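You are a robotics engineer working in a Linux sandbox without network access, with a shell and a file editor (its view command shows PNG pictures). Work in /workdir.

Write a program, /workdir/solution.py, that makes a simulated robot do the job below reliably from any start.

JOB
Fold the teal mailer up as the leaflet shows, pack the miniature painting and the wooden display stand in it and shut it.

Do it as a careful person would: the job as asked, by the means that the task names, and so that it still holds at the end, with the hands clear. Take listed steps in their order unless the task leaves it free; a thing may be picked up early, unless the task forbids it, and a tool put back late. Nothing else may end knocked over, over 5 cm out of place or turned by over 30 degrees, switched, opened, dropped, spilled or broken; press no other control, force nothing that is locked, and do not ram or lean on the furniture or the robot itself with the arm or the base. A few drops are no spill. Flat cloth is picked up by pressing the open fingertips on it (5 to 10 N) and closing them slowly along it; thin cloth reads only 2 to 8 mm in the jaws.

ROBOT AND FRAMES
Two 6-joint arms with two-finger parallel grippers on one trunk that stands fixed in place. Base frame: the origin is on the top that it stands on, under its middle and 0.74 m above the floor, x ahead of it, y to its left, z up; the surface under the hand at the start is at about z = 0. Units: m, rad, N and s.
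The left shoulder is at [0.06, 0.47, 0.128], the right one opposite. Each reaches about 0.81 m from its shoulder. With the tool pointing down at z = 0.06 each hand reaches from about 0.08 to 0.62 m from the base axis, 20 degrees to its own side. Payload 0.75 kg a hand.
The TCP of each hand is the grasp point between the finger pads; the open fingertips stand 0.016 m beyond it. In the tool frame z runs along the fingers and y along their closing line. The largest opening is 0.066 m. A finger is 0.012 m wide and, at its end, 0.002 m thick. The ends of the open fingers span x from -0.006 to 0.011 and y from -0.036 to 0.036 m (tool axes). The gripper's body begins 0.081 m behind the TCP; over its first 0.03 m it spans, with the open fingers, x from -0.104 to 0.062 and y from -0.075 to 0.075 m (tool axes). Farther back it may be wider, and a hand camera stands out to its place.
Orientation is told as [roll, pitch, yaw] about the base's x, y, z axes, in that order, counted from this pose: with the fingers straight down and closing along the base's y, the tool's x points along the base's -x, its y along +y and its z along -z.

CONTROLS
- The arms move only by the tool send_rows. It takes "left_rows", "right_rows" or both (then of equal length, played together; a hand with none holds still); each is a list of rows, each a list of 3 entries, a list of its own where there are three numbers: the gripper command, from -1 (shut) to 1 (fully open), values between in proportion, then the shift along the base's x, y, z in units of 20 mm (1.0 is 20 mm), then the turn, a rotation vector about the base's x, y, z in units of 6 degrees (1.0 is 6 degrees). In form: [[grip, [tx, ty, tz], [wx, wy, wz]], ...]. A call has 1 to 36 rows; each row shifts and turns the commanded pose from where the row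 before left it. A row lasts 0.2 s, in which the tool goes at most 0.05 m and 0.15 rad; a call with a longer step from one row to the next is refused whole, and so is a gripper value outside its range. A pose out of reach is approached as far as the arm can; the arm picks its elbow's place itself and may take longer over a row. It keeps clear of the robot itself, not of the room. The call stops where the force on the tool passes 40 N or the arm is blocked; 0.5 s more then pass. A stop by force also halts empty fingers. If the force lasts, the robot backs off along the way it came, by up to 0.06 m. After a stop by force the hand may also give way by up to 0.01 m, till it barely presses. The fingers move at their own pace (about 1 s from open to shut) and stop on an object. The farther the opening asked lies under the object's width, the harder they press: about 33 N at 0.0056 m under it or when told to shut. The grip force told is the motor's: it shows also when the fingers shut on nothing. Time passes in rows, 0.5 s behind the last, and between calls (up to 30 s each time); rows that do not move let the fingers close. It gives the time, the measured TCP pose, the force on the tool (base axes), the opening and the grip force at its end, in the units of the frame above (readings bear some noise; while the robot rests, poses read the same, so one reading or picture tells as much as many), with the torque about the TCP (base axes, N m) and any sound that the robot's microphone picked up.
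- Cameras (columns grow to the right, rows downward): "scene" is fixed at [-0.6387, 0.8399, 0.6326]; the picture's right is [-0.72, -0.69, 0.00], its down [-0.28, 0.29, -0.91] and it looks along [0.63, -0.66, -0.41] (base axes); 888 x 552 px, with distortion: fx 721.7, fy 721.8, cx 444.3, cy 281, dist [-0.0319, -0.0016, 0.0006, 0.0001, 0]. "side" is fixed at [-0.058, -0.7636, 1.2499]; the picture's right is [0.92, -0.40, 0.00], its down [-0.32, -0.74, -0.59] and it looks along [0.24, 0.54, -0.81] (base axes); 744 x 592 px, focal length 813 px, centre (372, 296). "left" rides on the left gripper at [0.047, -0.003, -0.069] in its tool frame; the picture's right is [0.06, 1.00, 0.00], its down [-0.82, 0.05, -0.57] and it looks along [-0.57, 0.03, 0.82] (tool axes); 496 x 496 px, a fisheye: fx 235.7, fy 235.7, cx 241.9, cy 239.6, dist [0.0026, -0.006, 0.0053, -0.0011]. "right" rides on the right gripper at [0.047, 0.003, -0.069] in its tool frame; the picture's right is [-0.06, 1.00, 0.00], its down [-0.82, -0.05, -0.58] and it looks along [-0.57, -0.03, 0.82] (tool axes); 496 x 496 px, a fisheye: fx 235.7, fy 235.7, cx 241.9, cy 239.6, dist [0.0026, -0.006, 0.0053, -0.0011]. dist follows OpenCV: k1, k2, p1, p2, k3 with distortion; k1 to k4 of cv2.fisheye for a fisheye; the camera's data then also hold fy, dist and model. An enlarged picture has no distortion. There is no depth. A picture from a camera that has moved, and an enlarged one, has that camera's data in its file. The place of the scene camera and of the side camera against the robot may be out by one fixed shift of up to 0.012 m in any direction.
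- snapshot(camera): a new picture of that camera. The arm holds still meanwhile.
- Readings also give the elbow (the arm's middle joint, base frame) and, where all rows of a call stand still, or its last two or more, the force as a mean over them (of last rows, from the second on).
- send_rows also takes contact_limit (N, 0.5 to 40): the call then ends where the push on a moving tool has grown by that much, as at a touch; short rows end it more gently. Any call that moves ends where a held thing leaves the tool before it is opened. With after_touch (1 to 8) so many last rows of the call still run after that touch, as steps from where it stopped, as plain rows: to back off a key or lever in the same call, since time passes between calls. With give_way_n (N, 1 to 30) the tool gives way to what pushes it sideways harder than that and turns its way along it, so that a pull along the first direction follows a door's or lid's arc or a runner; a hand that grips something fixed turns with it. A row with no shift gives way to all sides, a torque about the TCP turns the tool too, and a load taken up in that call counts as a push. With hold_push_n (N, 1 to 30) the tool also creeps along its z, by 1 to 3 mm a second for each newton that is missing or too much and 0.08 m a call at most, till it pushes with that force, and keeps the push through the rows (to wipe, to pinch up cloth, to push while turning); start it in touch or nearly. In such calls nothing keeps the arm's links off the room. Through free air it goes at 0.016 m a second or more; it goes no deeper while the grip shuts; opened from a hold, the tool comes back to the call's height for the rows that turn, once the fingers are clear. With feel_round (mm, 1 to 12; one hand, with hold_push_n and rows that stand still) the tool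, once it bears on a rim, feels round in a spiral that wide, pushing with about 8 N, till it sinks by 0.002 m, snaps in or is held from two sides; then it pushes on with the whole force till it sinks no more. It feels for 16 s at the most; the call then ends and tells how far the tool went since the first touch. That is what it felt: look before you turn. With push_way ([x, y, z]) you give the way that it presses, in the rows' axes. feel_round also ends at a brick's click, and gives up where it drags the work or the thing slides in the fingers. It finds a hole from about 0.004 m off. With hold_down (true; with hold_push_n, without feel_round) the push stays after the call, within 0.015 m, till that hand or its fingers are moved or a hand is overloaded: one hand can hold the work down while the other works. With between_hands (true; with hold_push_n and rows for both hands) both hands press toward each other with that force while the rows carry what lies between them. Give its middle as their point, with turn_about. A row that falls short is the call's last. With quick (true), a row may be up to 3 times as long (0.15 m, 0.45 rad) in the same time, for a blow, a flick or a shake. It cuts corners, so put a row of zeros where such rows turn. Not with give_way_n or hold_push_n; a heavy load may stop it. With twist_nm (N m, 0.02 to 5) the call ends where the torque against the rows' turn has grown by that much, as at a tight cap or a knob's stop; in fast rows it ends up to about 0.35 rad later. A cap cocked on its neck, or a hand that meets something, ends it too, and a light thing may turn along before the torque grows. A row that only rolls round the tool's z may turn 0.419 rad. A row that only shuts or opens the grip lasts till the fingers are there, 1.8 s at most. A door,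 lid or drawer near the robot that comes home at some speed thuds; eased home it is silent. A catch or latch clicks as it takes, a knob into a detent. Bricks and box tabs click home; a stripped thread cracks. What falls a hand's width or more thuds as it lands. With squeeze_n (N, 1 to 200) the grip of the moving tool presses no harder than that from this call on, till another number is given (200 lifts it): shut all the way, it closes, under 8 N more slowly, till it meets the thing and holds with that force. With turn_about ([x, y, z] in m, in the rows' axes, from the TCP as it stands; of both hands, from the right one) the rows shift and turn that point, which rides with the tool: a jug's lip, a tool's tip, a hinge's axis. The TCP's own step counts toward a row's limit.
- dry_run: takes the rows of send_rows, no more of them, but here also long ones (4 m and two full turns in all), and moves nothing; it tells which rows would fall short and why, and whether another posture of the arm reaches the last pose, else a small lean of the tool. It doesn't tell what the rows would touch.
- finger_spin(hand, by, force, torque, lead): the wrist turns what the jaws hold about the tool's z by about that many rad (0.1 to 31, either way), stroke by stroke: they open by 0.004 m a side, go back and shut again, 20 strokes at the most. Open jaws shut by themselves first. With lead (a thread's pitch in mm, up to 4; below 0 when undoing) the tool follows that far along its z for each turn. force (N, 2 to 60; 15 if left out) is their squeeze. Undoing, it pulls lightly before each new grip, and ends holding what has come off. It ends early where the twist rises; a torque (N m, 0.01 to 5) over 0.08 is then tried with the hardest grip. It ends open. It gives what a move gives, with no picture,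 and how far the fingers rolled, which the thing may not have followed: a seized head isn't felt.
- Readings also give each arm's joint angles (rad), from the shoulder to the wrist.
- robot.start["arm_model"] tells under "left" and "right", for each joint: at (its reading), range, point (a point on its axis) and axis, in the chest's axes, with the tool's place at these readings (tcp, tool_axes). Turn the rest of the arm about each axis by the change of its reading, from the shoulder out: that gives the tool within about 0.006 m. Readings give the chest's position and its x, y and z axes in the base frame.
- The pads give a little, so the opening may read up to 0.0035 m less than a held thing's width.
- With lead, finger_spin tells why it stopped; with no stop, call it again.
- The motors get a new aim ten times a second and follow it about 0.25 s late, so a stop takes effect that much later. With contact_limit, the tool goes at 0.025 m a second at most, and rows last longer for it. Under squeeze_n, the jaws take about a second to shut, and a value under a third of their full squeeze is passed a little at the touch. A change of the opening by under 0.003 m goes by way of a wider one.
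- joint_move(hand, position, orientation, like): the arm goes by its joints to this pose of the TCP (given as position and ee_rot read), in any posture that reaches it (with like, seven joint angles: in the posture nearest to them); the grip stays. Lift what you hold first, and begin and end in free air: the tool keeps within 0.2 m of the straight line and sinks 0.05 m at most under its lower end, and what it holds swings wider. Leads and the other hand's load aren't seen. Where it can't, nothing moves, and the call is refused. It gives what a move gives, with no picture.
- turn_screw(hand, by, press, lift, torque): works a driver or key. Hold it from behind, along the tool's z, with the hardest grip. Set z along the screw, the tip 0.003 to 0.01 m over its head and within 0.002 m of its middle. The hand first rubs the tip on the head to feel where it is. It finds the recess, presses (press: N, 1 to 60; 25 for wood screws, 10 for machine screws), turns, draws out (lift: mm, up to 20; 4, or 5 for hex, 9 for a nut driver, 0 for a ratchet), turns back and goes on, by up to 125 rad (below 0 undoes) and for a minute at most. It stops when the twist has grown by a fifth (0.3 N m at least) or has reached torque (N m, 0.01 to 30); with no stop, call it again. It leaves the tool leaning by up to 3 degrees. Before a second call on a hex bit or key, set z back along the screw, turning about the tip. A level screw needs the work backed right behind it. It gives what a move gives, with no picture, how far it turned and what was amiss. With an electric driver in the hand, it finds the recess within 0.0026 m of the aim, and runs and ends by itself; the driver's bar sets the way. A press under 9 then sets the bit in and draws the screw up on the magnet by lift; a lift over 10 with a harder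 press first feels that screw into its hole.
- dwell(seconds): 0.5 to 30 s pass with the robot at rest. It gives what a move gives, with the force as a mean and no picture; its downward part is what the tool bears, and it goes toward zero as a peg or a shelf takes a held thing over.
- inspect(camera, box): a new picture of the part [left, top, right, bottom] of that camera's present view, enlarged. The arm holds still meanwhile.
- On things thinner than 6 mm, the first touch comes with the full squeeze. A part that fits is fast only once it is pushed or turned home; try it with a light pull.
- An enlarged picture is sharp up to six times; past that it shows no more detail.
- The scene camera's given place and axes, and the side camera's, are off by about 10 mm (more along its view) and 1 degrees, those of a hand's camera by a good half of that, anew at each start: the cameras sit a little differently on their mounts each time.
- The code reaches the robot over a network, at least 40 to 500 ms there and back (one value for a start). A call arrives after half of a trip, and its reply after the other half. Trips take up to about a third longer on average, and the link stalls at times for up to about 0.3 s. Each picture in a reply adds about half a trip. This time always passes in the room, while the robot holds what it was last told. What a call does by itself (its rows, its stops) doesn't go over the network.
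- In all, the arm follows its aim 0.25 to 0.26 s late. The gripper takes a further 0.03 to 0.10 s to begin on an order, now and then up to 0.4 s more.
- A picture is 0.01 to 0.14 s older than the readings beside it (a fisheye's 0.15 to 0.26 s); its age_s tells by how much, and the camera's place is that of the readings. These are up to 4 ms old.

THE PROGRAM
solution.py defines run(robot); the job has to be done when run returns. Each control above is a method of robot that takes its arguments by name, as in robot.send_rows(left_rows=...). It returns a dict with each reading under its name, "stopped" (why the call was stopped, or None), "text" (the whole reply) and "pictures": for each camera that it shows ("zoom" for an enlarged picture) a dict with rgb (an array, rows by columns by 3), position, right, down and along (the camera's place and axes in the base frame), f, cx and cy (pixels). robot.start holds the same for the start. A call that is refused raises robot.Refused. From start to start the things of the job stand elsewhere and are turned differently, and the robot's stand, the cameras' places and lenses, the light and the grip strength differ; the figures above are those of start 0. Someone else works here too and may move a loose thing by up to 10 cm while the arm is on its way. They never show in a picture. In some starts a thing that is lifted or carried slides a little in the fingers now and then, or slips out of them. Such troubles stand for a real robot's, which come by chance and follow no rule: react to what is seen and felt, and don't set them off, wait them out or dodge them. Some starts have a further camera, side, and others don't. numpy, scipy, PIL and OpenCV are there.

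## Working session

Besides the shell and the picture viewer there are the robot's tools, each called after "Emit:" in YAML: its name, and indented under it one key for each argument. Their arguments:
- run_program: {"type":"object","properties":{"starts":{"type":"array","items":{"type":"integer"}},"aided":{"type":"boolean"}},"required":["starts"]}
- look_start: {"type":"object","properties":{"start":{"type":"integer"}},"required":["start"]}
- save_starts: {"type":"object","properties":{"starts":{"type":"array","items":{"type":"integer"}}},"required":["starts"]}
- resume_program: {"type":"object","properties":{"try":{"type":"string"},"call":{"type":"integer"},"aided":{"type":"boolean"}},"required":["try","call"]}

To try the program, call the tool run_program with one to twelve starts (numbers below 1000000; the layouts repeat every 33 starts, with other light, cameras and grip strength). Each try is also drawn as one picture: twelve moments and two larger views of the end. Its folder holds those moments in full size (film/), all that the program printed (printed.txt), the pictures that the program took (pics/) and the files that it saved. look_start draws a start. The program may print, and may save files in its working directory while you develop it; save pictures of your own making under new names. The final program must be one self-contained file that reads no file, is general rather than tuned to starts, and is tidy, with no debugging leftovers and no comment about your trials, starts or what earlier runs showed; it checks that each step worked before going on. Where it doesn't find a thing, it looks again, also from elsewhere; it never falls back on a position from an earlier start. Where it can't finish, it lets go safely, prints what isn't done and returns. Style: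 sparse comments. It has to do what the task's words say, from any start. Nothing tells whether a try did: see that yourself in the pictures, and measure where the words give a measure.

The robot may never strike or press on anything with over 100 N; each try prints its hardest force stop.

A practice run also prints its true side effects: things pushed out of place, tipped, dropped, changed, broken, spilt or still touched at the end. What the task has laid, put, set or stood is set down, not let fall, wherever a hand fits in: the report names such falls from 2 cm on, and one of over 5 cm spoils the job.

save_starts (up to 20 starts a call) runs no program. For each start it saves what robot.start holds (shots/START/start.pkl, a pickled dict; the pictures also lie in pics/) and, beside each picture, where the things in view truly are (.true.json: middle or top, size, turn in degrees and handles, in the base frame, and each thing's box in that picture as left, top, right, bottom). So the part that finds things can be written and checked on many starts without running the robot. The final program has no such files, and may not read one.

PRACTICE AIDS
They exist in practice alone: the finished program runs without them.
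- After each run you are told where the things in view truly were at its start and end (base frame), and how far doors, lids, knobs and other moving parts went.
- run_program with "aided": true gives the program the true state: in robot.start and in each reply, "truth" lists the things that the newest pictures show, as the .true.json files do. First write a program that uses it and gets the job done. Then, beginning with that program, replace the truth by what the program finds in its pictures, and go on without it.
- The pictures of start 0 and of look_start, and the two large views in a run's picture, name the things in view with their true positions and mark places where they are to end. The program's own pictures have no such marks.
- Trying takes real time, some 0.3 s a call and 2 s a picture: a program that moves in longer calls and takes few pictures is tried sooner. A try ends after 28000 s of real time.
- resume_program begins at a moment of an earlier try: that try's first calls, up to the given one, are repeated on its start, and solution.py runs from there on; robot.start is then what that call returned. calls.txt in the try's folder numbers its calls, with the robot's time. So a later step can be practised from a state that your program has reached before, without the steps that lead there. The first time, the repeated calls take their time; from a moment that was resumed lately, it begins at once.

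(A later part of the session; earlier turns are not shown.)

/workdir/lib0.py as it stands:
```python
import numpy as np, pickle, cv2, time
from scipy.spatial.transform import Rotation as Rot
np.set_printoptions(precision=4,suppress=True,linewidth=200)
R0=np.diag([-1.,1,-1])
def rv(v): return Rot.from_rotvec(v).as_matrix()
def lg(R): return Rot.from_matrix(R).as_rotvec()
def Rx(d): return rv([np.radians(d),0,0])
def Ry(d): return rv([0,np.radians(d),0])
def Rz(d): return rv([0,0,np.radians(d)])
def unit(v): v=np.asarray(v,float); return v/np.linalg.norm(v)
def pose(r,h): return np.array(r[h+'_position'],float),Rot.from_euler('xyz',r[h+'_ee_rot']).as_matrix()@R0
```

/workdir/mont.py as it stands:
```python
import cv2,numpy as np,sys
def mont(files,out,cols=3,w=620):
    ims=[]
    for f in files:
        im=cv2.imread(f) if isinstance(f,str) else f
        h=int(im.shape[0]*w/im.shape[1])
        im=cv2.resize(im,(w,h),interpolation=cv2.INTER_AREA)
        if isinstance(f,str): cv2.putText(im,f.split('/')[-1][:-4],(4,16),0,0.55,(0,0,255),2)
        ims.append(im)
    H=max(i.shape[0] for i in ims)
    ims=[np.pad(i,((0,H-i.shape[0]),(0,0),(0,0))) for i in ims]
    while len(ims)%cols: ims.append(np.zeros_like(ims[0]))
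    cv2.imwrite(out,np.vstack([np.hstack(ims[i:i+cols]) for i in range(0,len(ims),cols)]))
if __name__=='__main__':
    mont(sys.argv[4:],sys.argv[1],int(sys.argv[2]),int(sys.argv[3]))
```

Emit:
run_program:
  starts: [2]
  aided: true

```text
start 2: the program ran to its end; ended at 48 s after 40 calls; force stops 0; side effects: none; picture: runs/005_start2/film.png
truly, at the start (base frame, m): teal mailer middle [0.179, 0.086, 0.002], turned -96.0 degrees; miniature painting middle [0.418, 0.399, 0.008], turned -112.0 degrees; teal mailer inside top [0.183, 0.086, 0.003], turned -96.0 degrees; wooden display stand middle [0.162, -0.361, 0.008], turned -157.0 degrees; teal mailer right lid wing middle [0.361, -0.055, 0.002], turned to 0.0 degrees (shut 90.0, open 0.0); teal mailer right back ear middle [0.261, -0.058, 0.002], turned to 0.0 degrees (shut 90.0, open 0.0); teal mailer lid middle [0.373, 0.065, 0.002], turned to -0.0 degrees (shut 90.0, open 0.0); teal mailer back wall middle [0.277, 0.076, 0.002], turned to -0.0 degrees (shut 90.0, open 0.0); orange colour block middle [0.338, -0.24, 0.008], turned -7.0 degrees; teal mailer right outer wall middle [0.164, -0.053, 0.002], turned to 0.0 degrees (shut 90.0, open 0.0); teal mailer tuck flap middle [0.465, 0.055, 0.002], turned to -0.0 degrees (shut 90.0, open 0.0); teal mailer right wall top middle [0.16, -0.087, 0.002], turned to 0.0 degrees (shut 90.0, open 0.0); teal mailer right inner wall middle [0.157, -0.121, 0.002], turned to 0.0 degrees (shut 90.0, open 0.0); teal mailer left back ear middle [0.29, 0.21, 0.002], turned to 0.0 degrees (shut 90.0, open 0.0); teal mailer left outer wall middle [0.194, 0.226, 0.002], turned to 0.0 degrees (shut 90.0, open 0.0); teal mailer left lid wing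 middle [0.387, 0.185, 0.002], turned to 0.0 degrees (shut 90.0, open 0.0)
truly, at the end (base frame, m): teal mailer middle [0.179, 0.088, 0.002], turned -96.0 degrees; miniature painting middle [0.418, 0.399, 0.008], turned -112.0 degrees; teal mailer inside top [0.183, 0.087, 0.003], turned -96.0 degrees; wooden display stand middle [0.162, -0.361, 0.008], turned -157.0 degrees; teal mailer right outer wall middle [0.164, -0.052, 0.002], turned to 0.0 degrees (shut 90.0, open 0.0); teal mailer front wall middle [0.082, 0.098, 0.002], turned to 0.1 degrees (shut 90.0, open 0.0); teal mailer back wall middle [0.277, 0.077, 0.002], turned to 0.0 degrees (shut 90.0, open 0.0); teal mailer right front ear middle [0.069, -0.036, 0.002], turned to 0.0 degrees (shut 90.0, open 0.0); teal mailer right wall top middle [0.161, -0.086, 0.002], turned to -0.0 degrees (shut 90.0, open 0.0); teal mailer right back ear middle [0.261, -0.057, 0.002], turned to 0.0 degrees (shut 90.0, open 0.0); teal mailer right inner wall middle [0.157, -0.12, 0.002], turned to -0.0 degrees (shut 90.0, open 0.0); teal mailer left outer wall middle [0.194, 0.227, 0.002], turned to -0.0 degrees (shut 90.0, open 0.0); teal mailer left front ear middle [0.097, 0.232, 0.002], turned to -0.0 degrees (shut 90.0, open 0.0); teal mailer lid middle [0.373, 0.067, 0.002], turned to 0.0 degrees (shut 90.0, open 0.0); teal mailer left back ear middle [0.29, 0.211, 0.002], turned to 0.0 degrees (shut 90.0, open 0.0); teal mailer right lid wing middle [0.361, -0.053, 0.002], turned to 0.0 degrees (shut 90.0, open 0.0)
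truly, parts that move: teal mailer right lid wing turns from 90 (shut) to 0 (open) degrees: 0 at the start, 0 to 0 on the way, 0 at the end; teal mailer right back ear turns from 90 (shut) to 0 (open) degrees: 0 at the start, 0 to 0 on the way, 0 at the end; teal mailer lid turns from 90 (shut) to 0 (open) degrees: -0 at the start, -0 to -0 on the way, 0 at the end; teal mailer back wall turns from 90 (shut) to 0 (open) degrees: -0 at the start, -0 to -0 on the way, 0 at the end; teal mailer right outer wall turns from 90 (shut) to 0 (open) degrees: 0 at the start, 0 to 0 on the way, 0 at the end; teal mailer tuck flap turns from 90 (shut) to 0 (open) degrees: -0 at the start, -0 to -0 on the way, -0 at the end; teal mailer right wall top turns from 90 (shut) to 0 (open) degrees: 0 at the start, 0 to 0 on the way, -0 at the end; teal mailer right inner wall turns from 90 (shut) to 0 (open) degrees: 0 at the start, 0 to 0 on the way, -0 at the end
'name': 'teal mailer right outer wall', 'centre': [0.164, -0.052, 0.002], 'moves': 'turns', 'axis': [-0.99, 0.11, 0.0], 'pivot': [0.168, -0.02, 0.002], 'now': 0.0, 'shut_open': [90.0, 0.0]}, {'name': 'teal mailer front wall', 'centre': [0.082, 0.098, 0.002], 'moves': 'turns', 'axis': [0.11, 0.99, 0.0], 'pivot': [0.113, 0.095, 0.002], 'now': 0.1, 'shut_open': [90.0, 0.0]}, {'name': 'teal mailer back wall', 'centre': [0.277, 0.077, 0.002], 'moves': 'turns', 'axis': [-0.11, -0.99, 0.0], 'pivot': [0.245, 0.081, 0.002], 'now': 0.0, 'shut_open': [90.0, 0.0]}, {'name': 'teal mailer right front ear', 'centre': [0.069, -0.036, 0.002], 'handles': [[0.07, -0.061, 0.002]], 'moves': 'turns', 'axis': [-0.99, 0.11, 0.0], 'pivot': [0.07, -0.006, 0.002], 'now': 0.0, 'shut_open': [90.0, 0.0]}, {'name': 'teal mailer right wall top', 'centre': [0.161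, -0.086, 0.002], 'moves': 'turns', 'axis': [-0.99, 0.11, 0.0], 'pivot': [0.161, -0.083, 0.002], 'now': -0.0, 'shut_open': [90.0, 0.0]}, {'name': 'teal mailer right back ear', 'centre': [0.261, -0.057, 0.002], 'handles': [[0.254, -0.081, 0.002]], 'moves': 'turns', 'axis': [-0.99, 0.11, 0.0], 'pivot': [0.266, -0.027, 0.002], 'now': 0.0, 'shut_open': [90.0, 0.0]}, {'name': 'teal mailer right inner wall', 'centre': [0.157, -0.12, 0.002], 'handles': [[0.154, -0.143, 0.002]], 'moves': 'turns', 'axis': [-0.99, 0.11, 0.0], 'pivot': [0.16, -0.089, 0.002], 'now': -0.0, 'shut_open': [90.0, 0.0]}, {'name': 'teal mailer left outer wall', 'centre': [0.194, 0.227, 0.002], 'moves': 'turns', 'axis': [0.99, -0.11, 0.0], 'pivot': [0.191, 0.195, 0.002], 'now': -0.0, 'shut_open': [90.0, 0.0]}, {'name': 'teal mailer left front ear', 'centre': [0.097, 0.232, 0.002], 'handles': [[0.104, 0.256, 0.002]], 'moves': 'turns', 'axis': [0.99, -0.11, 0.0], 'pivot': [0.092, 0.202, 0.002], 'now': -0.0, 'shut_open': [90.0, 0.0]}, {'name': 'teal mailer lid', 'centre': [0.373, 0.067, 0.002], 'moves': 'turns', 'axis': [-0.11, -0.99, 0.0], 'pivot': [0.308, 0.074, 0.002], 'now': 0.0, 'shut_open': [90.0, 0.0]}, {'name': 'teal mailer left back ear', 'centre': [0.29, 0.211, 0.002], 'handles': [[0.288, 0.236, 0.002]], 'moves': 'turns', 'axis': [0.99, -0.11, 0.0], 'pivot': [0.289, 0.181, 0.002], 'now': 0.0, 'shut_open': [90.0, 0.0]}, {'name': 'teal mailer right lid wing', 'centre': [0.361, -0.053, 0.002], 'handles': [[0.373, -0.077, 0.002]], 'moves': 'turns', 'axis': [-0.99, 0.11, 0.0], 'pivot': [0.361, -0.029, 0.002], 'now': 0.0, 'shut_open': [90.0, 0.0]}], 'pictures': {}}
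```

```bash
cd /workdir; cut -c1-330 runs/005_start2/printed.txt | grep -v '^left_\|^chest'; ls runs/005_start2/pics | grep png | tr '\n' ' '
```

```text
[ 0.3441 -0.0751  0.2041]
1.4 cmd [ 0.3441 -0.0751  0.2041] err [ 0.4  0.4 -1.3] [-0.017, 0.01, 0.004] F [1.5, 2.1, 0.3] None []
2.8 cmd [ 0.3441 -0.0751  0.2041] err [ 0.4  0.3 -1.3] [-0.017, 0.01, 0.004] F [1.4, 1.7, 0.9] None []
4.1 cmd [ 0.3441 -0.0751  0.2041] err [ 0.4  0.3 -1.3] [-0.017, 0.01, 0.004] F [1.2, 1.2, 2.0] None []
time: 4.1
right_position: [0.3445, -0.0748, 0.2028]
right_ee_rot: [-0.017, 0.01, 0.004]
right_force: [1.2, 1.2, 2.0]
right_mean force: [1.5, 1.69, 1.15]
right_moment: [0.01, 0.04, -0.01]
right_gripper_width: 0.066
right_grasp_force: 0.0
right_joint angles: [0.948, 0.489, 0.0, 0.955, -0.002, 1.719, 0.942]
right_elbow: [0.1722, -0.3131, 0.368]
right joints allow a turn about the tool's z of: [2.094, -3.84]
5.5 cmd [ 0.3441 -0.0751  0.1541] err [-0.6 -0.2 -2. ] [-0.023, 0.017, 0.003] F [2.8, 5.4, 2.0] None []
6.8 cmd [ 0.3441 -0.0751  0.1541] err [-0.6 -0.2 -2.2] [-0.023, 0.017, 0.003] F [3.1, 5.6, 1.1] None []
8.2 cmd [ 0.3441 -0.0751  0.2041] err [-1.6 -1.8 -7. ] [-0.03, 0.023, 0.003] F [-0.7, -1.3, -2.6] None []
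9.5 cmd [ 0.3441 -0.0751  0.2041] err [-1.5 -1.8 -6.4] [-0.028, 0.023, 0.003] F [-0.5, -1.2, -1.9] None []
10.9 cmd [ 0.3941 -0.0751  0.2041] err [-1.6  0.   2.7] [-0.014, 0.014, 0.002] F [-6.0, -5.8, -3.2] None []
12.2 cmd [ 0.3441 -0.0751  0.2041] err [ 1.3  0.7 -7.4] [-0.03, 0.023, 0.005] F [4.6, 6.8, 1.9] None []
13.6 cmd [ 0.3441 -0.0251  0.2041] err [ 0.3 -0.5  3.3] [-0.014, 0.01, 0.005] F [-4.4, -8.1, -2.7] None []
15.0 cmd [ 0.3441 -0.0751  0.2041] err [-0.1  2.  -6.3] [-0.029, 0.023, 0.002] F [4.0, 6.7, 3.1] None []
16.3 cmd [ 0.3461 -0.0751  0.2041] err [-1.5  1.2 -6. ] [-0.029, 0.023, 0.003] F [-1.4, 0.1, -1.4] None []
17.7 cmd [ 0.3481 -0.0751  0.2041] err [-1.4  0.8 -3.8] [-0.025, 0.019, 0.004] F [-0.1, -0.1, -1.7] None []
19.0 cmd [ 0.3501 -0.0751  0.2041] err [-1.5  0.3 -2.5] [-0.021, 0.018, 0.004] F [-2.1, -4.2, -2.2] None []
20.4 cmd [ 0.3521 -0.0751  0.2041] err [-2.1  0.3 -0.2] [-0.018, 0.016, 0.006] F [-2.7, -5.6, -3.2] None []
21.7 cmd [ 0.3501 -0.0751  0.2041] err [-0.2  0.2 -0.1] [-0.018, 0.016, 0.006] F [-3.3, -3.7, -2.6] None []
23.1 cmd [ 0.3481 -0.0751  0.2041] err [ 1.4 -0.3 -2. ] [-0.021, 0.017, 0.003] F [3.2, 5.2, 2.4] None []
24.4 cmd [ 0.3461 -0.0751  0.2041] err [ 2.2  0.3 -2.3] [-0.021, 0.017, 0.003] F [3.7, 4.5, 2.8] None []
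25.8 cmd [ 0.3441 -0.0751  0.2041] err [ 2.4  0.2 -6.3] [-0.026, 0.022, 0.004] F [4.8, 6.5, 2.1] None []
27.2 cmd [ 0.3441 -0.0751  0.2021] err [ 2.2 -0.3 -5.3] [-0.028, 0.023, 0.004] F [1.2, 1.1, -0.4] None []
28.5 cmd [ 0.3441 -0.0751  0.2001] err [ 2.6  0.6 -3.9] [-0.024, 0.021, 0.003] F [4.4, 6.2, 2.4] None []
29.9 cmd [ 0.3441 -0.0751  0.1981] err [ 2.5  0.6 -4.3] [-0.024, 0.021, 0.003] F [3.8, 6.7, 1.8] None []
31.2 cmd [ 0.3441 -0.0751  0.2001] err [ 2.3  0.4 -6.1] [-0.026, 0.021, 0.003] F [1.0, 0.9, -1.0] None []
32.6 cmd [ 0.3441 -0.0751  0.2021] err [ 1.7 -0.2 -7.8] [-0.028, 0.023, 0.004] F [0.6, 0.6, -1.9] None []
33.9 cmd [ 0.3441 -0.0751  0.2041] err [ 1.6 -0.2 -6.7] [-0.028, 0.023, 0.004] F [0.2, -0.9, -1.3] None []
36.9 cmd [0.18 0.03 0.06] err [-0.3 -2.2  0.5] [-0.022, 0.006, 0.009] F [-2.2, -4.3, 0.1] None []
39.8 cmd [ 0.18  0.03 -0.01] err [ 0.  -1.  28.5] [-0.005, 0.002, 0.007] F [0.1, 0.9, 1.7] stopped in row 10 (right hand): the force on the tool changed by as much as was asked; the commanded pose now lies on the row's line, as far along as the tool got []
time: 39.8
right_position: [0.18, 0.029, 0.0185]
right_ee_rot: [-0.005, 0.002, 0.007]
right_force: [0.1, 0.9, 1.7]
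right_moment: [0.19, -0.01, -0.06]
right_gripper_width: 0.0
right_grasp_force: 25.9
right_joint angles: [1.333, 0.675, 0.0, 1.26, 0.002, 1.213, 1.326]
right_elbow: [0.112, -0.2443, 0.3248]
right joints allow a turn about the tool's z of: [1.571, -4.363]
stopped in row 10 (right hand): the force on the tool changed by as much as was asked; the commanded pose now lies on the row's line, as far along as the tool got
41.0 cmd [ 0.18  0.03 -0.01] err [-0.6 -3.4 28.8] [-0.019, 0.002, 0.005] F [-1.7, -1.4, -0.5] None []
42.1 cmd [ 0.18   0.03  -0.015] err [-0.4 -2.1 33.7] [-0.014, 0.002, 0.005] F [0.7, -0.4, 1.7] None []
43.3 cmd [ 0.18  0.03 -0.02] err [-0.4 -1.8 38.5] [-0.012, 0.002, 0.004] F [-0.1, -5.0, 10.9] None []
44.4 cmd [ 0.18   0.03  -0.025] err [ 0.  -0.7 43.5] [-0.005, 0.0, 0.003] F [-1.6, -5.9, 14.5] None []
45.6 cmd [ 0.18  0.03 -0.03] err [ 0.2  1.2 48.3] [0.005, -0.002, 0.003] F [-0.6, -5.6, 18.1] None []
46.7 cmd [ 0.18  0.03 -0.03] err [ 0.2  1.2 48.3] [0.005, -0.002, 0.003] F [-1.1, -5.3, 19.4] None []
48.4 cmd [0.18 0.03 0.02] err [-1.4 -5.9 15. ] [-0.047, 0.012, 0.004] F [0.1, 0.8, -2.5] None []
{'stopped': None, 'text': 'right hand would fall short: row 1 (row 1: joint 2 at its end (1 is at the shoulder); short by 0.321 m and 0.0 rad; no clear posture reaches the last pose from here)', 'right hand would fall short': 'row 1 (row 1: joint 2 at its end (1 is at the shoulder); short by 0.321 m and 0.0 rad; no clear posture
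000_left.png 000_right.png 000_scene.png 000_side.png 042_right.png 043_side.png 044_scene.png 045_zoom.png 046_zoom.png 
```

```bash
cd /workdir; python3 mont.py pics/m.png 2 744 runs/005_start2/pics/04[2356]_*.png
```

```text
(no output)
```

View /workdir/pics/m.png

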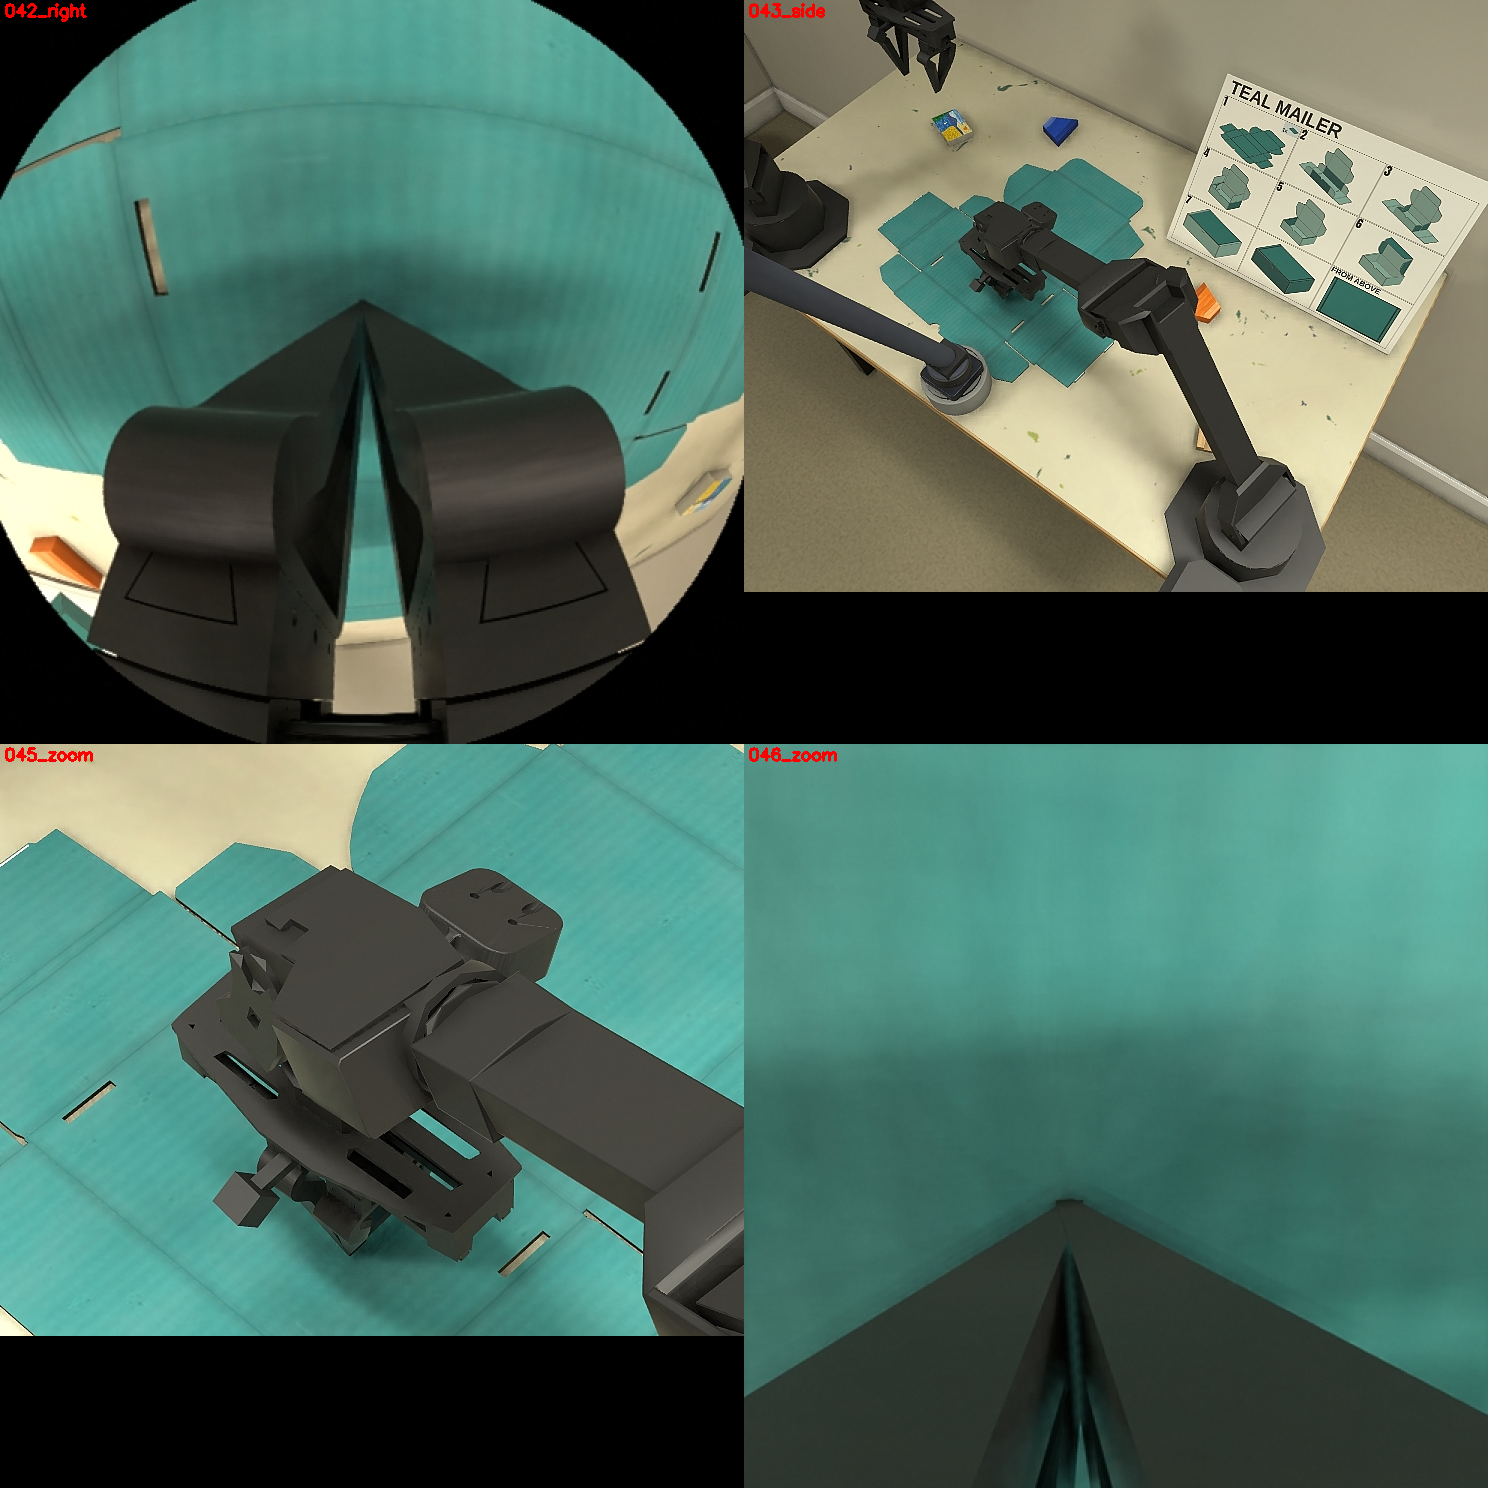

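```bash
cd /workdir; cat >> lib0.py <<'E'
class Bot:
    def __init__(s,robot,cmd=None):
        s.robot=robot; s.r=dict(robot.start)
        s.cmd={h:pose(s.r,h) for h in ('left','right')}
        s.g={'left':1.,'right':1.}
    def take(s,r):
        for k,v in r.items():
            if k!='pictures': s.r[k]=v
        return r
    def rows(s,h,way,g,step,astep):
        p,R=s.cmd[h]; out=[]
        for q,Q in way:
            w=lg(Q@R.T); n=max(1,int(np.ceil(np.linalg.norm(q-p)/step)),int(np.ceil(np.linalg.norm(w)/astep)))
            out+= [((q-p)/n,w/n)]*n
            p,R=np.array(q,float),Q
        return out
    def go(s,left=None,right=None,gl=None,gr=None,step=0.03,astep=0.13,tag='',**k):
        W={'left':left,'right':right}
        if gl is not None: s.g['left']=gl
        if gr is not None: s.g['right']=gr
        rows={h:s.rows(h,w if isinstance(w,list) else [w],s.g[h],step,astep) for h,w in W.items() if w is not None}
        n=max(len(v) for v in rows.values())
        for h in rows: rows[h]+=[(np.zeros(3),np.zeros(3))]*(n-len(rows[h]))
        for i in range(0,n,36):
            a={h+'_rows':[[float(s.g[h]),list(map(float,d/0.02)),list(map(float,np.degrees(w)/6))] for d,w in v[i:i+36]] for h,v in rows.items()}
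            r=s.take(s.robot.send_rows(**a,**k))
            for h,v in rows.items():
                if r['stopped']: s.cmd[h]=pose(s.r,h)
                else:
                    p,R=s.cmd[h]
                    for d,w in v[i:i+36]: p=p+d; R=rv(w)@R
                    s.cmd[h]=(p,R)
            if r['stopped']: print('STOP',r['stopped']); break
        for h in rows:
            q,Q=pose(s.r,h)
            print(f"{s.robot._n} {tag} {h[0]} at",np.round(q*1000),'err',np.round((q-s.cmd[h][0])*1000,1),np.round(np.degrees(lg(Q@s.cmd[h][1].T)),1),'F',s.r[h+'_force'],'w',s.r[h+'_gripper_width'])
        return r
    def snap(s,c): return s.take(s.robot.snapshot(camera=c))['pictures'][c]
    def zoom(s,c,P,rad):
        cam=s.robot.start['pictures'][c]
        d=np.array(P)-cam['position']; z=d@cam['along']
        u=cam['cx']+cam['f']*(d@cam['right'])/z; v=cam['cy']+cam['f']*(d@cam['down'])/z; q=cam['f']*rad/z
        H,W=cam['rgb'].shape[:2]
        return s.take(s.robot.inspect(camera=c,box=[int(max(0,u-q)),int(max(0,v-q)),int(min(W,u+q)),int(min(H,v+q))]))['pictures']['zoom']
E
cat lib0.py > solution.py; cat >> solution.py <<'E'
def run(robot):
    b=Bot(robot)
    cam=robot.start['pictures']['side']
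    P=np.array([0.25,0.0,0.15])
    d=unit(cam['position']-P)
    z=unit(np.cross(d,np.cross([0,0,-1],d)))
    if z[2]>0: z=-z
    out=[]
    # left hand, x axis to camera, then y axis to camera
    b.go(right=(np.array([0.35,-0.3,0.3]),R0))
    for R,g in [(np.array([d,np.cross(z,d),z]).T,1),(np.array([d,np.cross(z,d),z]).T,-1),(np.array([np.cross(d,z),d,z]).T,-1),(np.array([np.cross(d,z),d,z]).T,1)]:
        b.go(left=(P,R),gl=g); b.go(left=(P,R))
        q,Q=pose(b.r,'left')
        out.append((q,Q,b.zoom('side',q-0.06*Q[:,2],0.13),b.zoom('side',q-0.03*Q[:,2],0.06)))
    pickle.dump(out,open('sil.pkl','wb'))
    print('.'*1500)
E
```

```text
(no output)
```

Emit:
run_program:
  starts: [2]

```text
start 2: the program ran to its end; ended at 15 s after 17 calls; force stops 0; side effects: none; picture: runs/006_start2/film.png
truly, at the start (base frame, m): teal mailer middle [0.179, 0.086, 0.002], turned -96.0 degrees; miniature painting middle [0.418, 0.399, 0.008], turned -112.0 degrees; teal mailer inside top [0.183, 0.086, 0.003], turned -96.0 degrees; wooden display stand middle [0.162, -0.361, 0.008], turned -157.0 degrees; teal mailer right lid wing middle [0.361, -0.055, 0.002], turned to 0.0 degrees (shut 90.0, open 0.0); teal mailer right back ear middle [0.261, -0.058, 0.002], turned to 0.0 degrees (shut 90.0, open 0.0); teal mailer lid middle [0.373, 0.065, 0.002], turned to -0.0 degrees (shut 90.0, open 0.0); teal mailer back wall middle [0.277, 0.076, 0.002], turned to -0.0 degrees (shut 90.0, open 0.0); orange colour block middle [0.338, -0.24, 0.008], turned -7.0 degrees; teal mailer right outer wall middle [0.164, -0.053, 0.002], turned to 0.0 degrees (shut 90.0, open 0.0); teal mailer tuck flap middle [0.465, 0.055, 0.002], turned to -0.0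 degrees (shut 90.0, open 0.0); teal mailer right wall top middle [0.16, -0.087, 0.002], turned to 0.0 degrees (shut 90.0, open 0.0); teal mailer right inner wall middle [0.157, -0.121, 0.002], turned to 0.0 degrees (shut 90.0, open 0.0); teal mailer left back ear middle [0.29, 0.21, 0.002], turned to 0.0 degrees (shut 90.0, open 0.0); teal mailer left outer wall middle [0.194, 0.226, 0.002], turned to 0.0 degrees (shut 90.0, open 0.0); teal mailer left lid wing middle [0.387, 0.185, 0.002], turned to 0.0 degrees (shut 90.0, open 0.0)
truly, at the end (base frame, m): teal mailer middle [0.179, 0.086, 0.002], turned -96.0 degrees; miniature painting middle [0.418, 0.399, 0.008], turned -112.0 degrees; teal mailer inside top [0.183, 0.086, 0.003], turned -96.0 degrees; wooden display stand middle [0.162, -0.361, 0.008], turned -157.0 degrees; teal mailer right back ear middle [0.261, -0.058, 0.002], turned to 0.0 degrees (shut 90.0, open 0.0); teal mailer back wall middle [0.277, 0.076, 0.002], turned to -0.0 degrees (shut 90.0, open 0.0); teal mailer right outer wall middle [0.164, -0.053, 0.002], turned to 0.0 degrees (shut 90.0, open 0.0); teal mailer right lid wing middle [0.361, -0.055, 0.002], turned to 0.0 degrees (shut 90.0, open 0.0); teal mailer right wall top middle [0.16, -0.087, 0.002], turned to 0.0 degrees (shut 90.0, open 0.0); teal mailer lid middle [0.373, 0.065, 0.002], turned to -0.0 degrees (shut 90.0, open 0.0); teal mailer right inner wall middle [0.157, -0.121, 0.002], turned to 0.0 degrees (shut 90.0, open 0.0); teal mailer right front ear middle [0.068, -0.037, 0.002], turned to -0.0 degrees (shut 90.0, open 0.0); teal mailer front wall middle [0.082, 0.097, 0.002], turned to 0.0 degrees (shut 90.0, open 0.0); teal mailer left back ear middle [0.29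, 0.21, 0.002], turned to 0.0 degrees (shut 90.0, open 0.0); teal mailer tuck flap middle [0.465, 0.055, 0.002], turned to -0.0 degrees (shut 90.0, open 0.0); teal mailer left lid wing middle [0.387, 0.185, 0.002], turned to 0.0 degrees (shut 90.0, open 0.0)
truly, parts that move: teal mailer right lid wing turns from 90 (shut) to 0 (open) degrees: 0 at the start, 0 to 0 on the way, 0 at the end; teal mailer right back ear turns from 90 (shut) to 0 (open) degrees: 0 at the start, 0 to 0 on the way, 0 at the end; teal mailer lid turns from 90 (shut) to 0 (open) degrees: -0 at the start, -0 to -0 on the way, -0 at the end; teal mailer back wall turns from 90 (shut) to 0 (open) degrees: -0 at the start, -0 to -0 on the way, -0 at the end; teal mailer right outer wall turns from 90 (shut) to 0 (open) degrees: 0 at the start, 0 to 0 on the way, 0 at the end; teal mailer tuck flap turns from 90 (shut) to 0 (open) degrees: -0 at the start, -0 to -0 on the way, -0 at the end; teal mailer right wall top turns from 90 (shut) to 0 (open) degrees: 0 at the start, 0 to 0 on the way, 0 at the end; teal mailer right inner wall turns from 90 (shut) to 0 (open) degrees: 0 at the start, 0 to 0 on the way, 0 at the end
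2  r at [ 353. -297.  303.] err [3.3 3.  2.7] [ 0.1  0.1 -0.2] F [3.7, 2.1, 2.6] w 0.066
3  l at [250.   2. 152.] err [-0.3  2.   1.9] [ 0.8 -1.2  0.2] F [0.8, 0.1, 1.6] w 0.066
4  l at [250.   2. 152.] err [-0.5  1.5  1.5] [ 0.8 -1.1  0.3] F [0.3, -0.9, 1.3] w 0.066
7  l at [250.   1. 151.] err [-0.3  1.2  1. ] [ 1.1 -0.7  0.5] F [-0.7, 1.4, 1.1] w 0.0
8  l at [250.   1. 151.] err [-0.4  1.1  0.9] [ 1.1 -0.7  0.5] F [-0.9, 1.5, 0.6] w 0.0
11  l at [248.   2. 148.] err [-2.3  2.5 -2.2] [ 1.7 -0.  -0.7] F [-3.3, 3.7, -1.6] w 0.0
12  l at [248.   2. 148.] err [-2.2  2.4 -2.2] [ 1.7 -0.  -0.7] F [-3.1, 2.8, -0.6] w 0.0
15  l at [248.   2. 148.] err [-2.1  2.3 -2.1] [ 1.8  0.1 -0.5] F [-3.0, 3.6, -0.3] w 0.0655
16  l at [248.   2. 148.] err [-2.1  2.3 -2. ] [ 1.8  0.1 -0.5] F [-2.7, 3.4, -1.2] w 0.0655
............................................................................................................................................................................................................................................................................................................................................................................................................................................................................................................................................................................................................................................................................................................................................................................................................................................................................................................................................................................................................................................................................................................................................................................................................................................................................................................................................................................................................................................................................................................................................................
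```

```bash
cd /workdir; ls runs/006_start2; cat > sil.py <<'E'
from lib0 import *
from mont import mont
out=pickle.load(open('runs/006_start2/sil.pkl','rb'))
def proj(c,P):
    d=P-c['position']; z=d@c['along']
    return np.stack([c['cx']+c['f']*(d@c['right'])/z,c['cy']+c['f']*(d@c['down'])/z],-1)
ims=[]
for i,(q,Q,a,b) in enumerate(out):
    ax=Q[:,1] if i<2 else Q[:,0]
    s=3.
    A,Z=np.meshgrid(np.arange(-120,120,1/s),np.arange(-190,40,1/s))
    uv=proj(a,q+A[...,None]/1000*ax+Z[...,None]/1000*Q[:,2]).astype(np.float32)
    im=cv2.remap(a['rgb'][...,::-1],uv[...,0],uv[...,1],1)
    im=(255*(im/255)**0.6).astype(np.uint8)
    for t in range(-120,120,20):
        cv2.line(im,(int((t+120)*s),0),(int((t+120)*s),2000),(0,0,255),1); cv2.putText(im,str(t),(int((t+120)*s),12),0,0.4,(0,255,255))
    for t in range(-180,40,20):
        cv2.line(im,(0,int((t+190)*s)),(2000,int((t+190)*s)),(0,0,255),1); cv2.putText(im,str(t),(0,int((t+190)*s)),0,0.4,(0,255,255))
    ims.append(im)
mont(ims[:3],'pics/m.png',3,660)
E
python3 sil.py
```

```text
calls.txt
film
film.png
pics
printed.txt
sil.pkl
solution.py
```

View /workdir/pics/m.png

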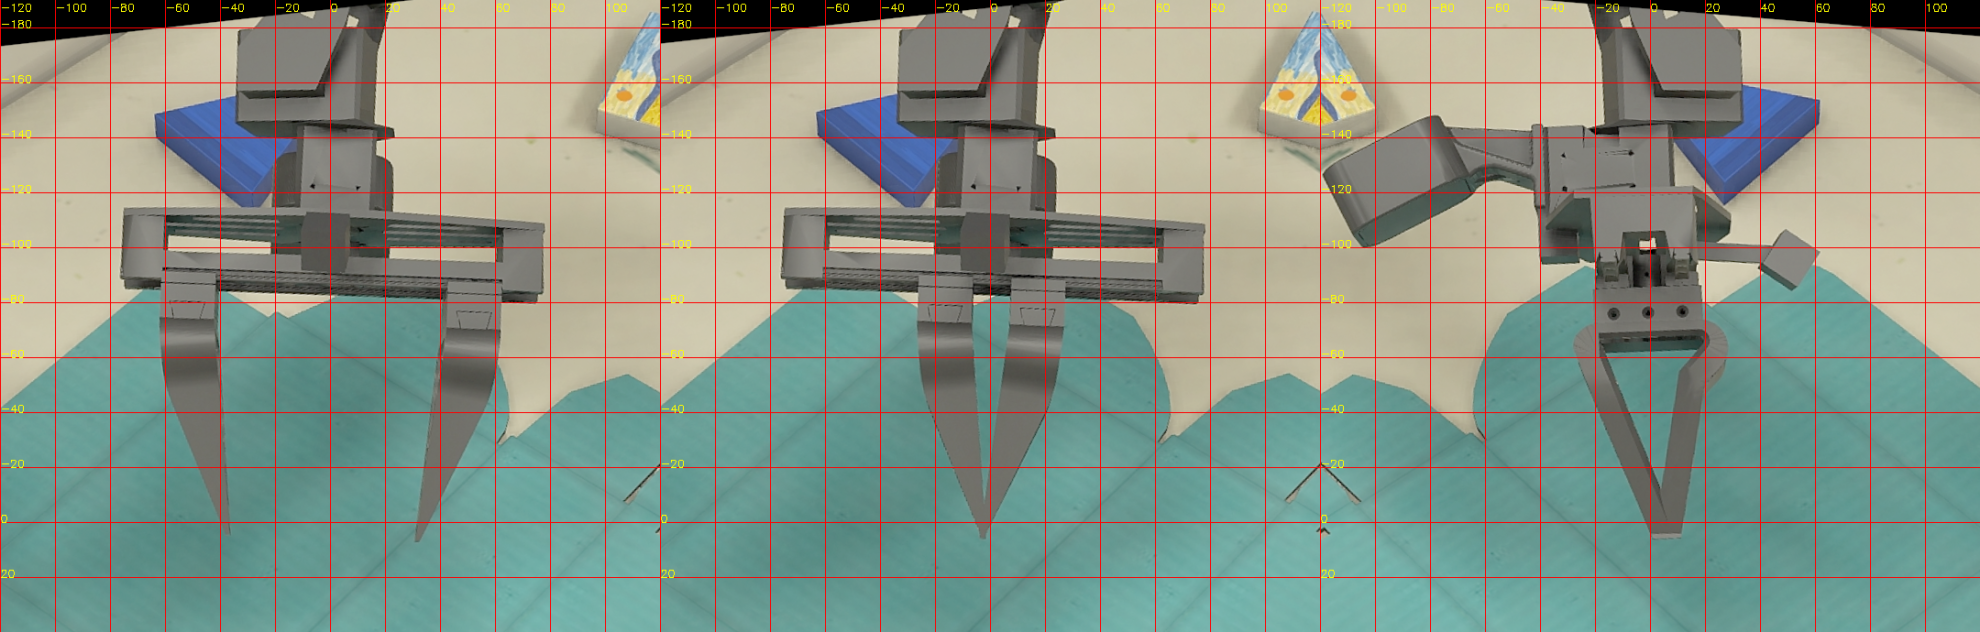

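```bash
cd /workdir; cat > rect.py <<'E'
from lib0 import *
import json
f='runs/003_start2/pics/010_zoom'
c={k:np.array(v) for k,v in json.load(open(f+'.json')).items()}
im=cv2.imread(f+'.png')
def proj(c,P):
    d=P-c['position']; z=d@c['along']
    return np.stack([c['cx']+c['f']*(d@c['right'])/z,c['cy']+c['f']*(d@c['down'])/z],-1)
a=np.radians(-6.2); R=np.array([[np.cos(a),-np.sin(a),0],[np.sin(a),np.cos(a),0],[0,0,1]])
s=2.5
V,U=np.meshgrid(np.arange(280,-280,-1/s),np.arange(350,-170,-1/s))
P=np.stack([U,V,0*U+3],-1)/1000@R.T+[0.179,0.086,0]
uv=proj(c,P).astype(np.float32)
o=cv2.remap(im,uv[...,0],uv[...,1],cv2.INTER_CUBIC)
cv2.imwrite('pics/rect0.png',o)
E
python3 rect.py
```

```text
(no output)
```

View /workdir/pics/rect0.png

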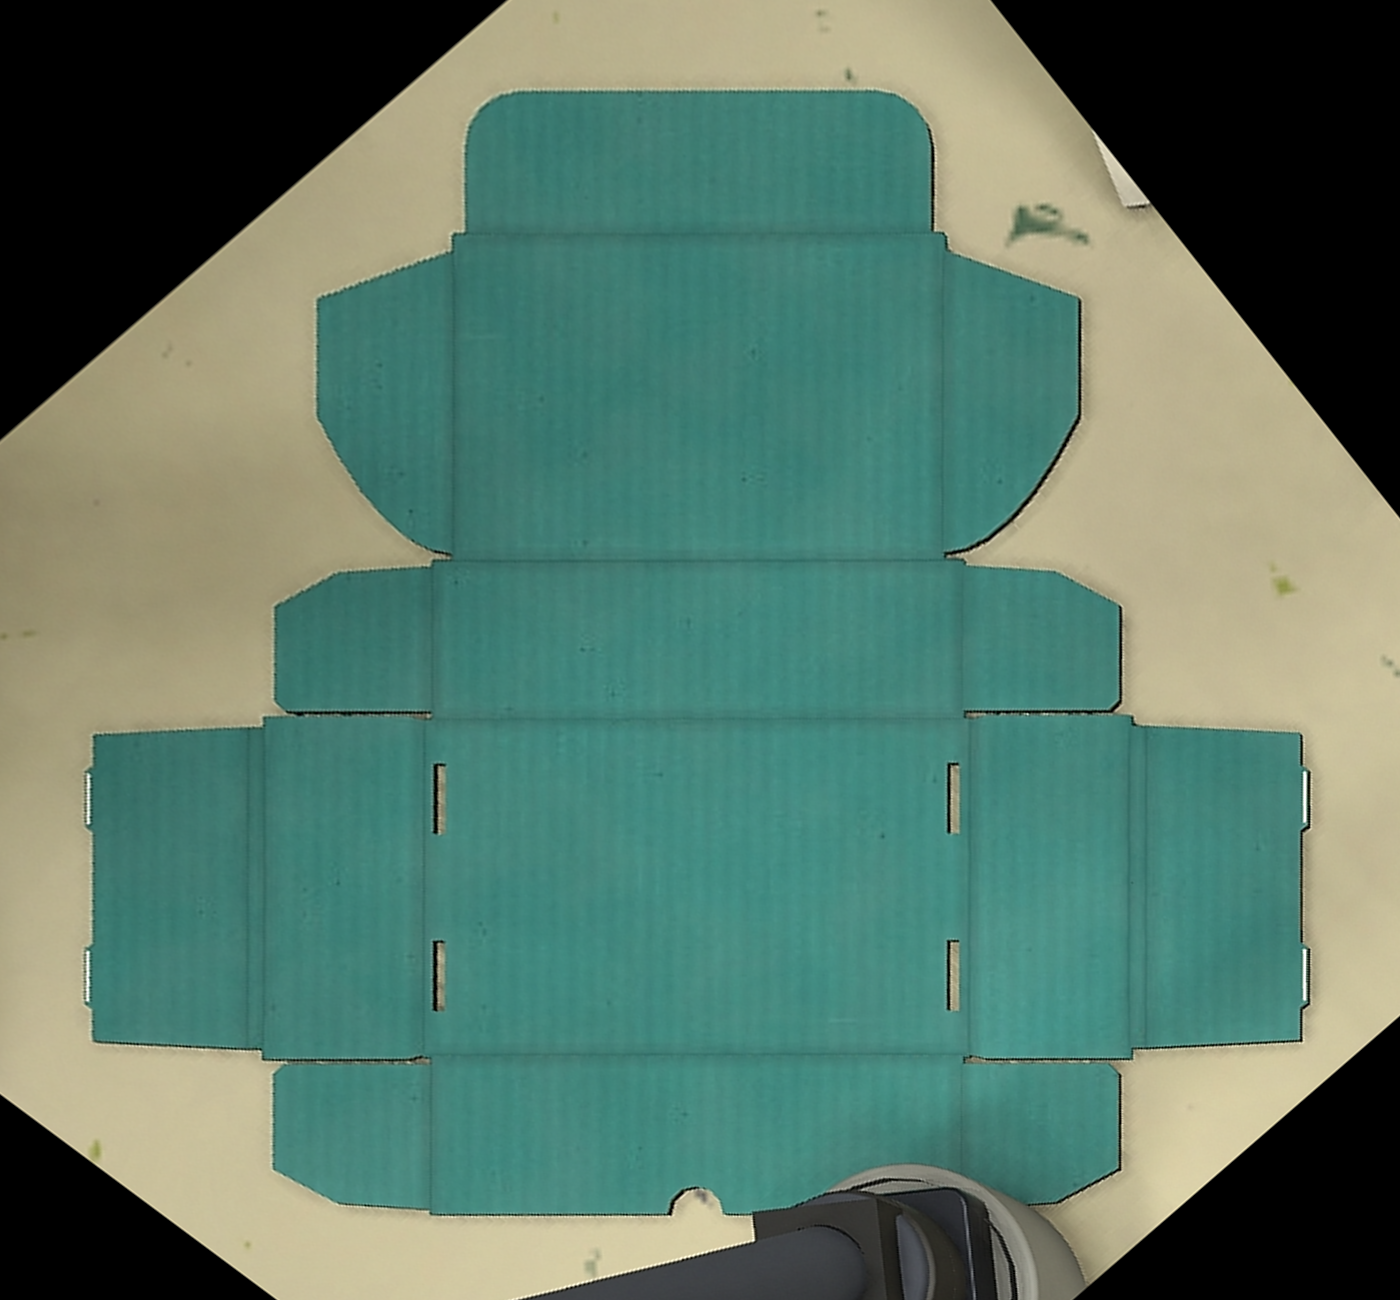

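```bash
cd /workdir; cat > rect2.py <<'E'
from lib0 import *
import json
from mont import mont
def proj(c,P):
    d=P-c['position']; z=d@c['along']
    return np.stack([c['cx']+c['f']*(d@c['right'])/z,c['cy']+c['f']*(d@c['down'])/z],-1)
ims=[]
for st in [19,22,4,16,17,29]:
    c=pickle.load(open(f'shots/{st}/start.pkl','rb'))['pictures']['side']
    Y,X=np.meshgrid(np.arange(550,-550,-2.),np.arange(750,-200,-2.))
    uv=proj(c,np.stack([X,Y,0*X],-1)/1000).astype(np.float32)
    o=cv2.remap(c['rgb'][...,::-1],uv[...,0],uv[...,1],1)
    for t in range(-500,600,100): cv2.line(o,((550-t)//2,0),((550-t)//2,999),(0,0,255 if t==0 else 120),1)
    for t in range(-100,800,100): cv2.line(o,(0,(750-t)//2),(999,(750-t)//2),(0,0,255 if t==0 else 120),1)
    cv2.putText(o,str(st),(5,25),0,1,(0,0,255),2)
    ims.append(o)
mont(ims,'pics/m.png',3,550)
E
python3 rect2.py
```

```text
(no output)
```

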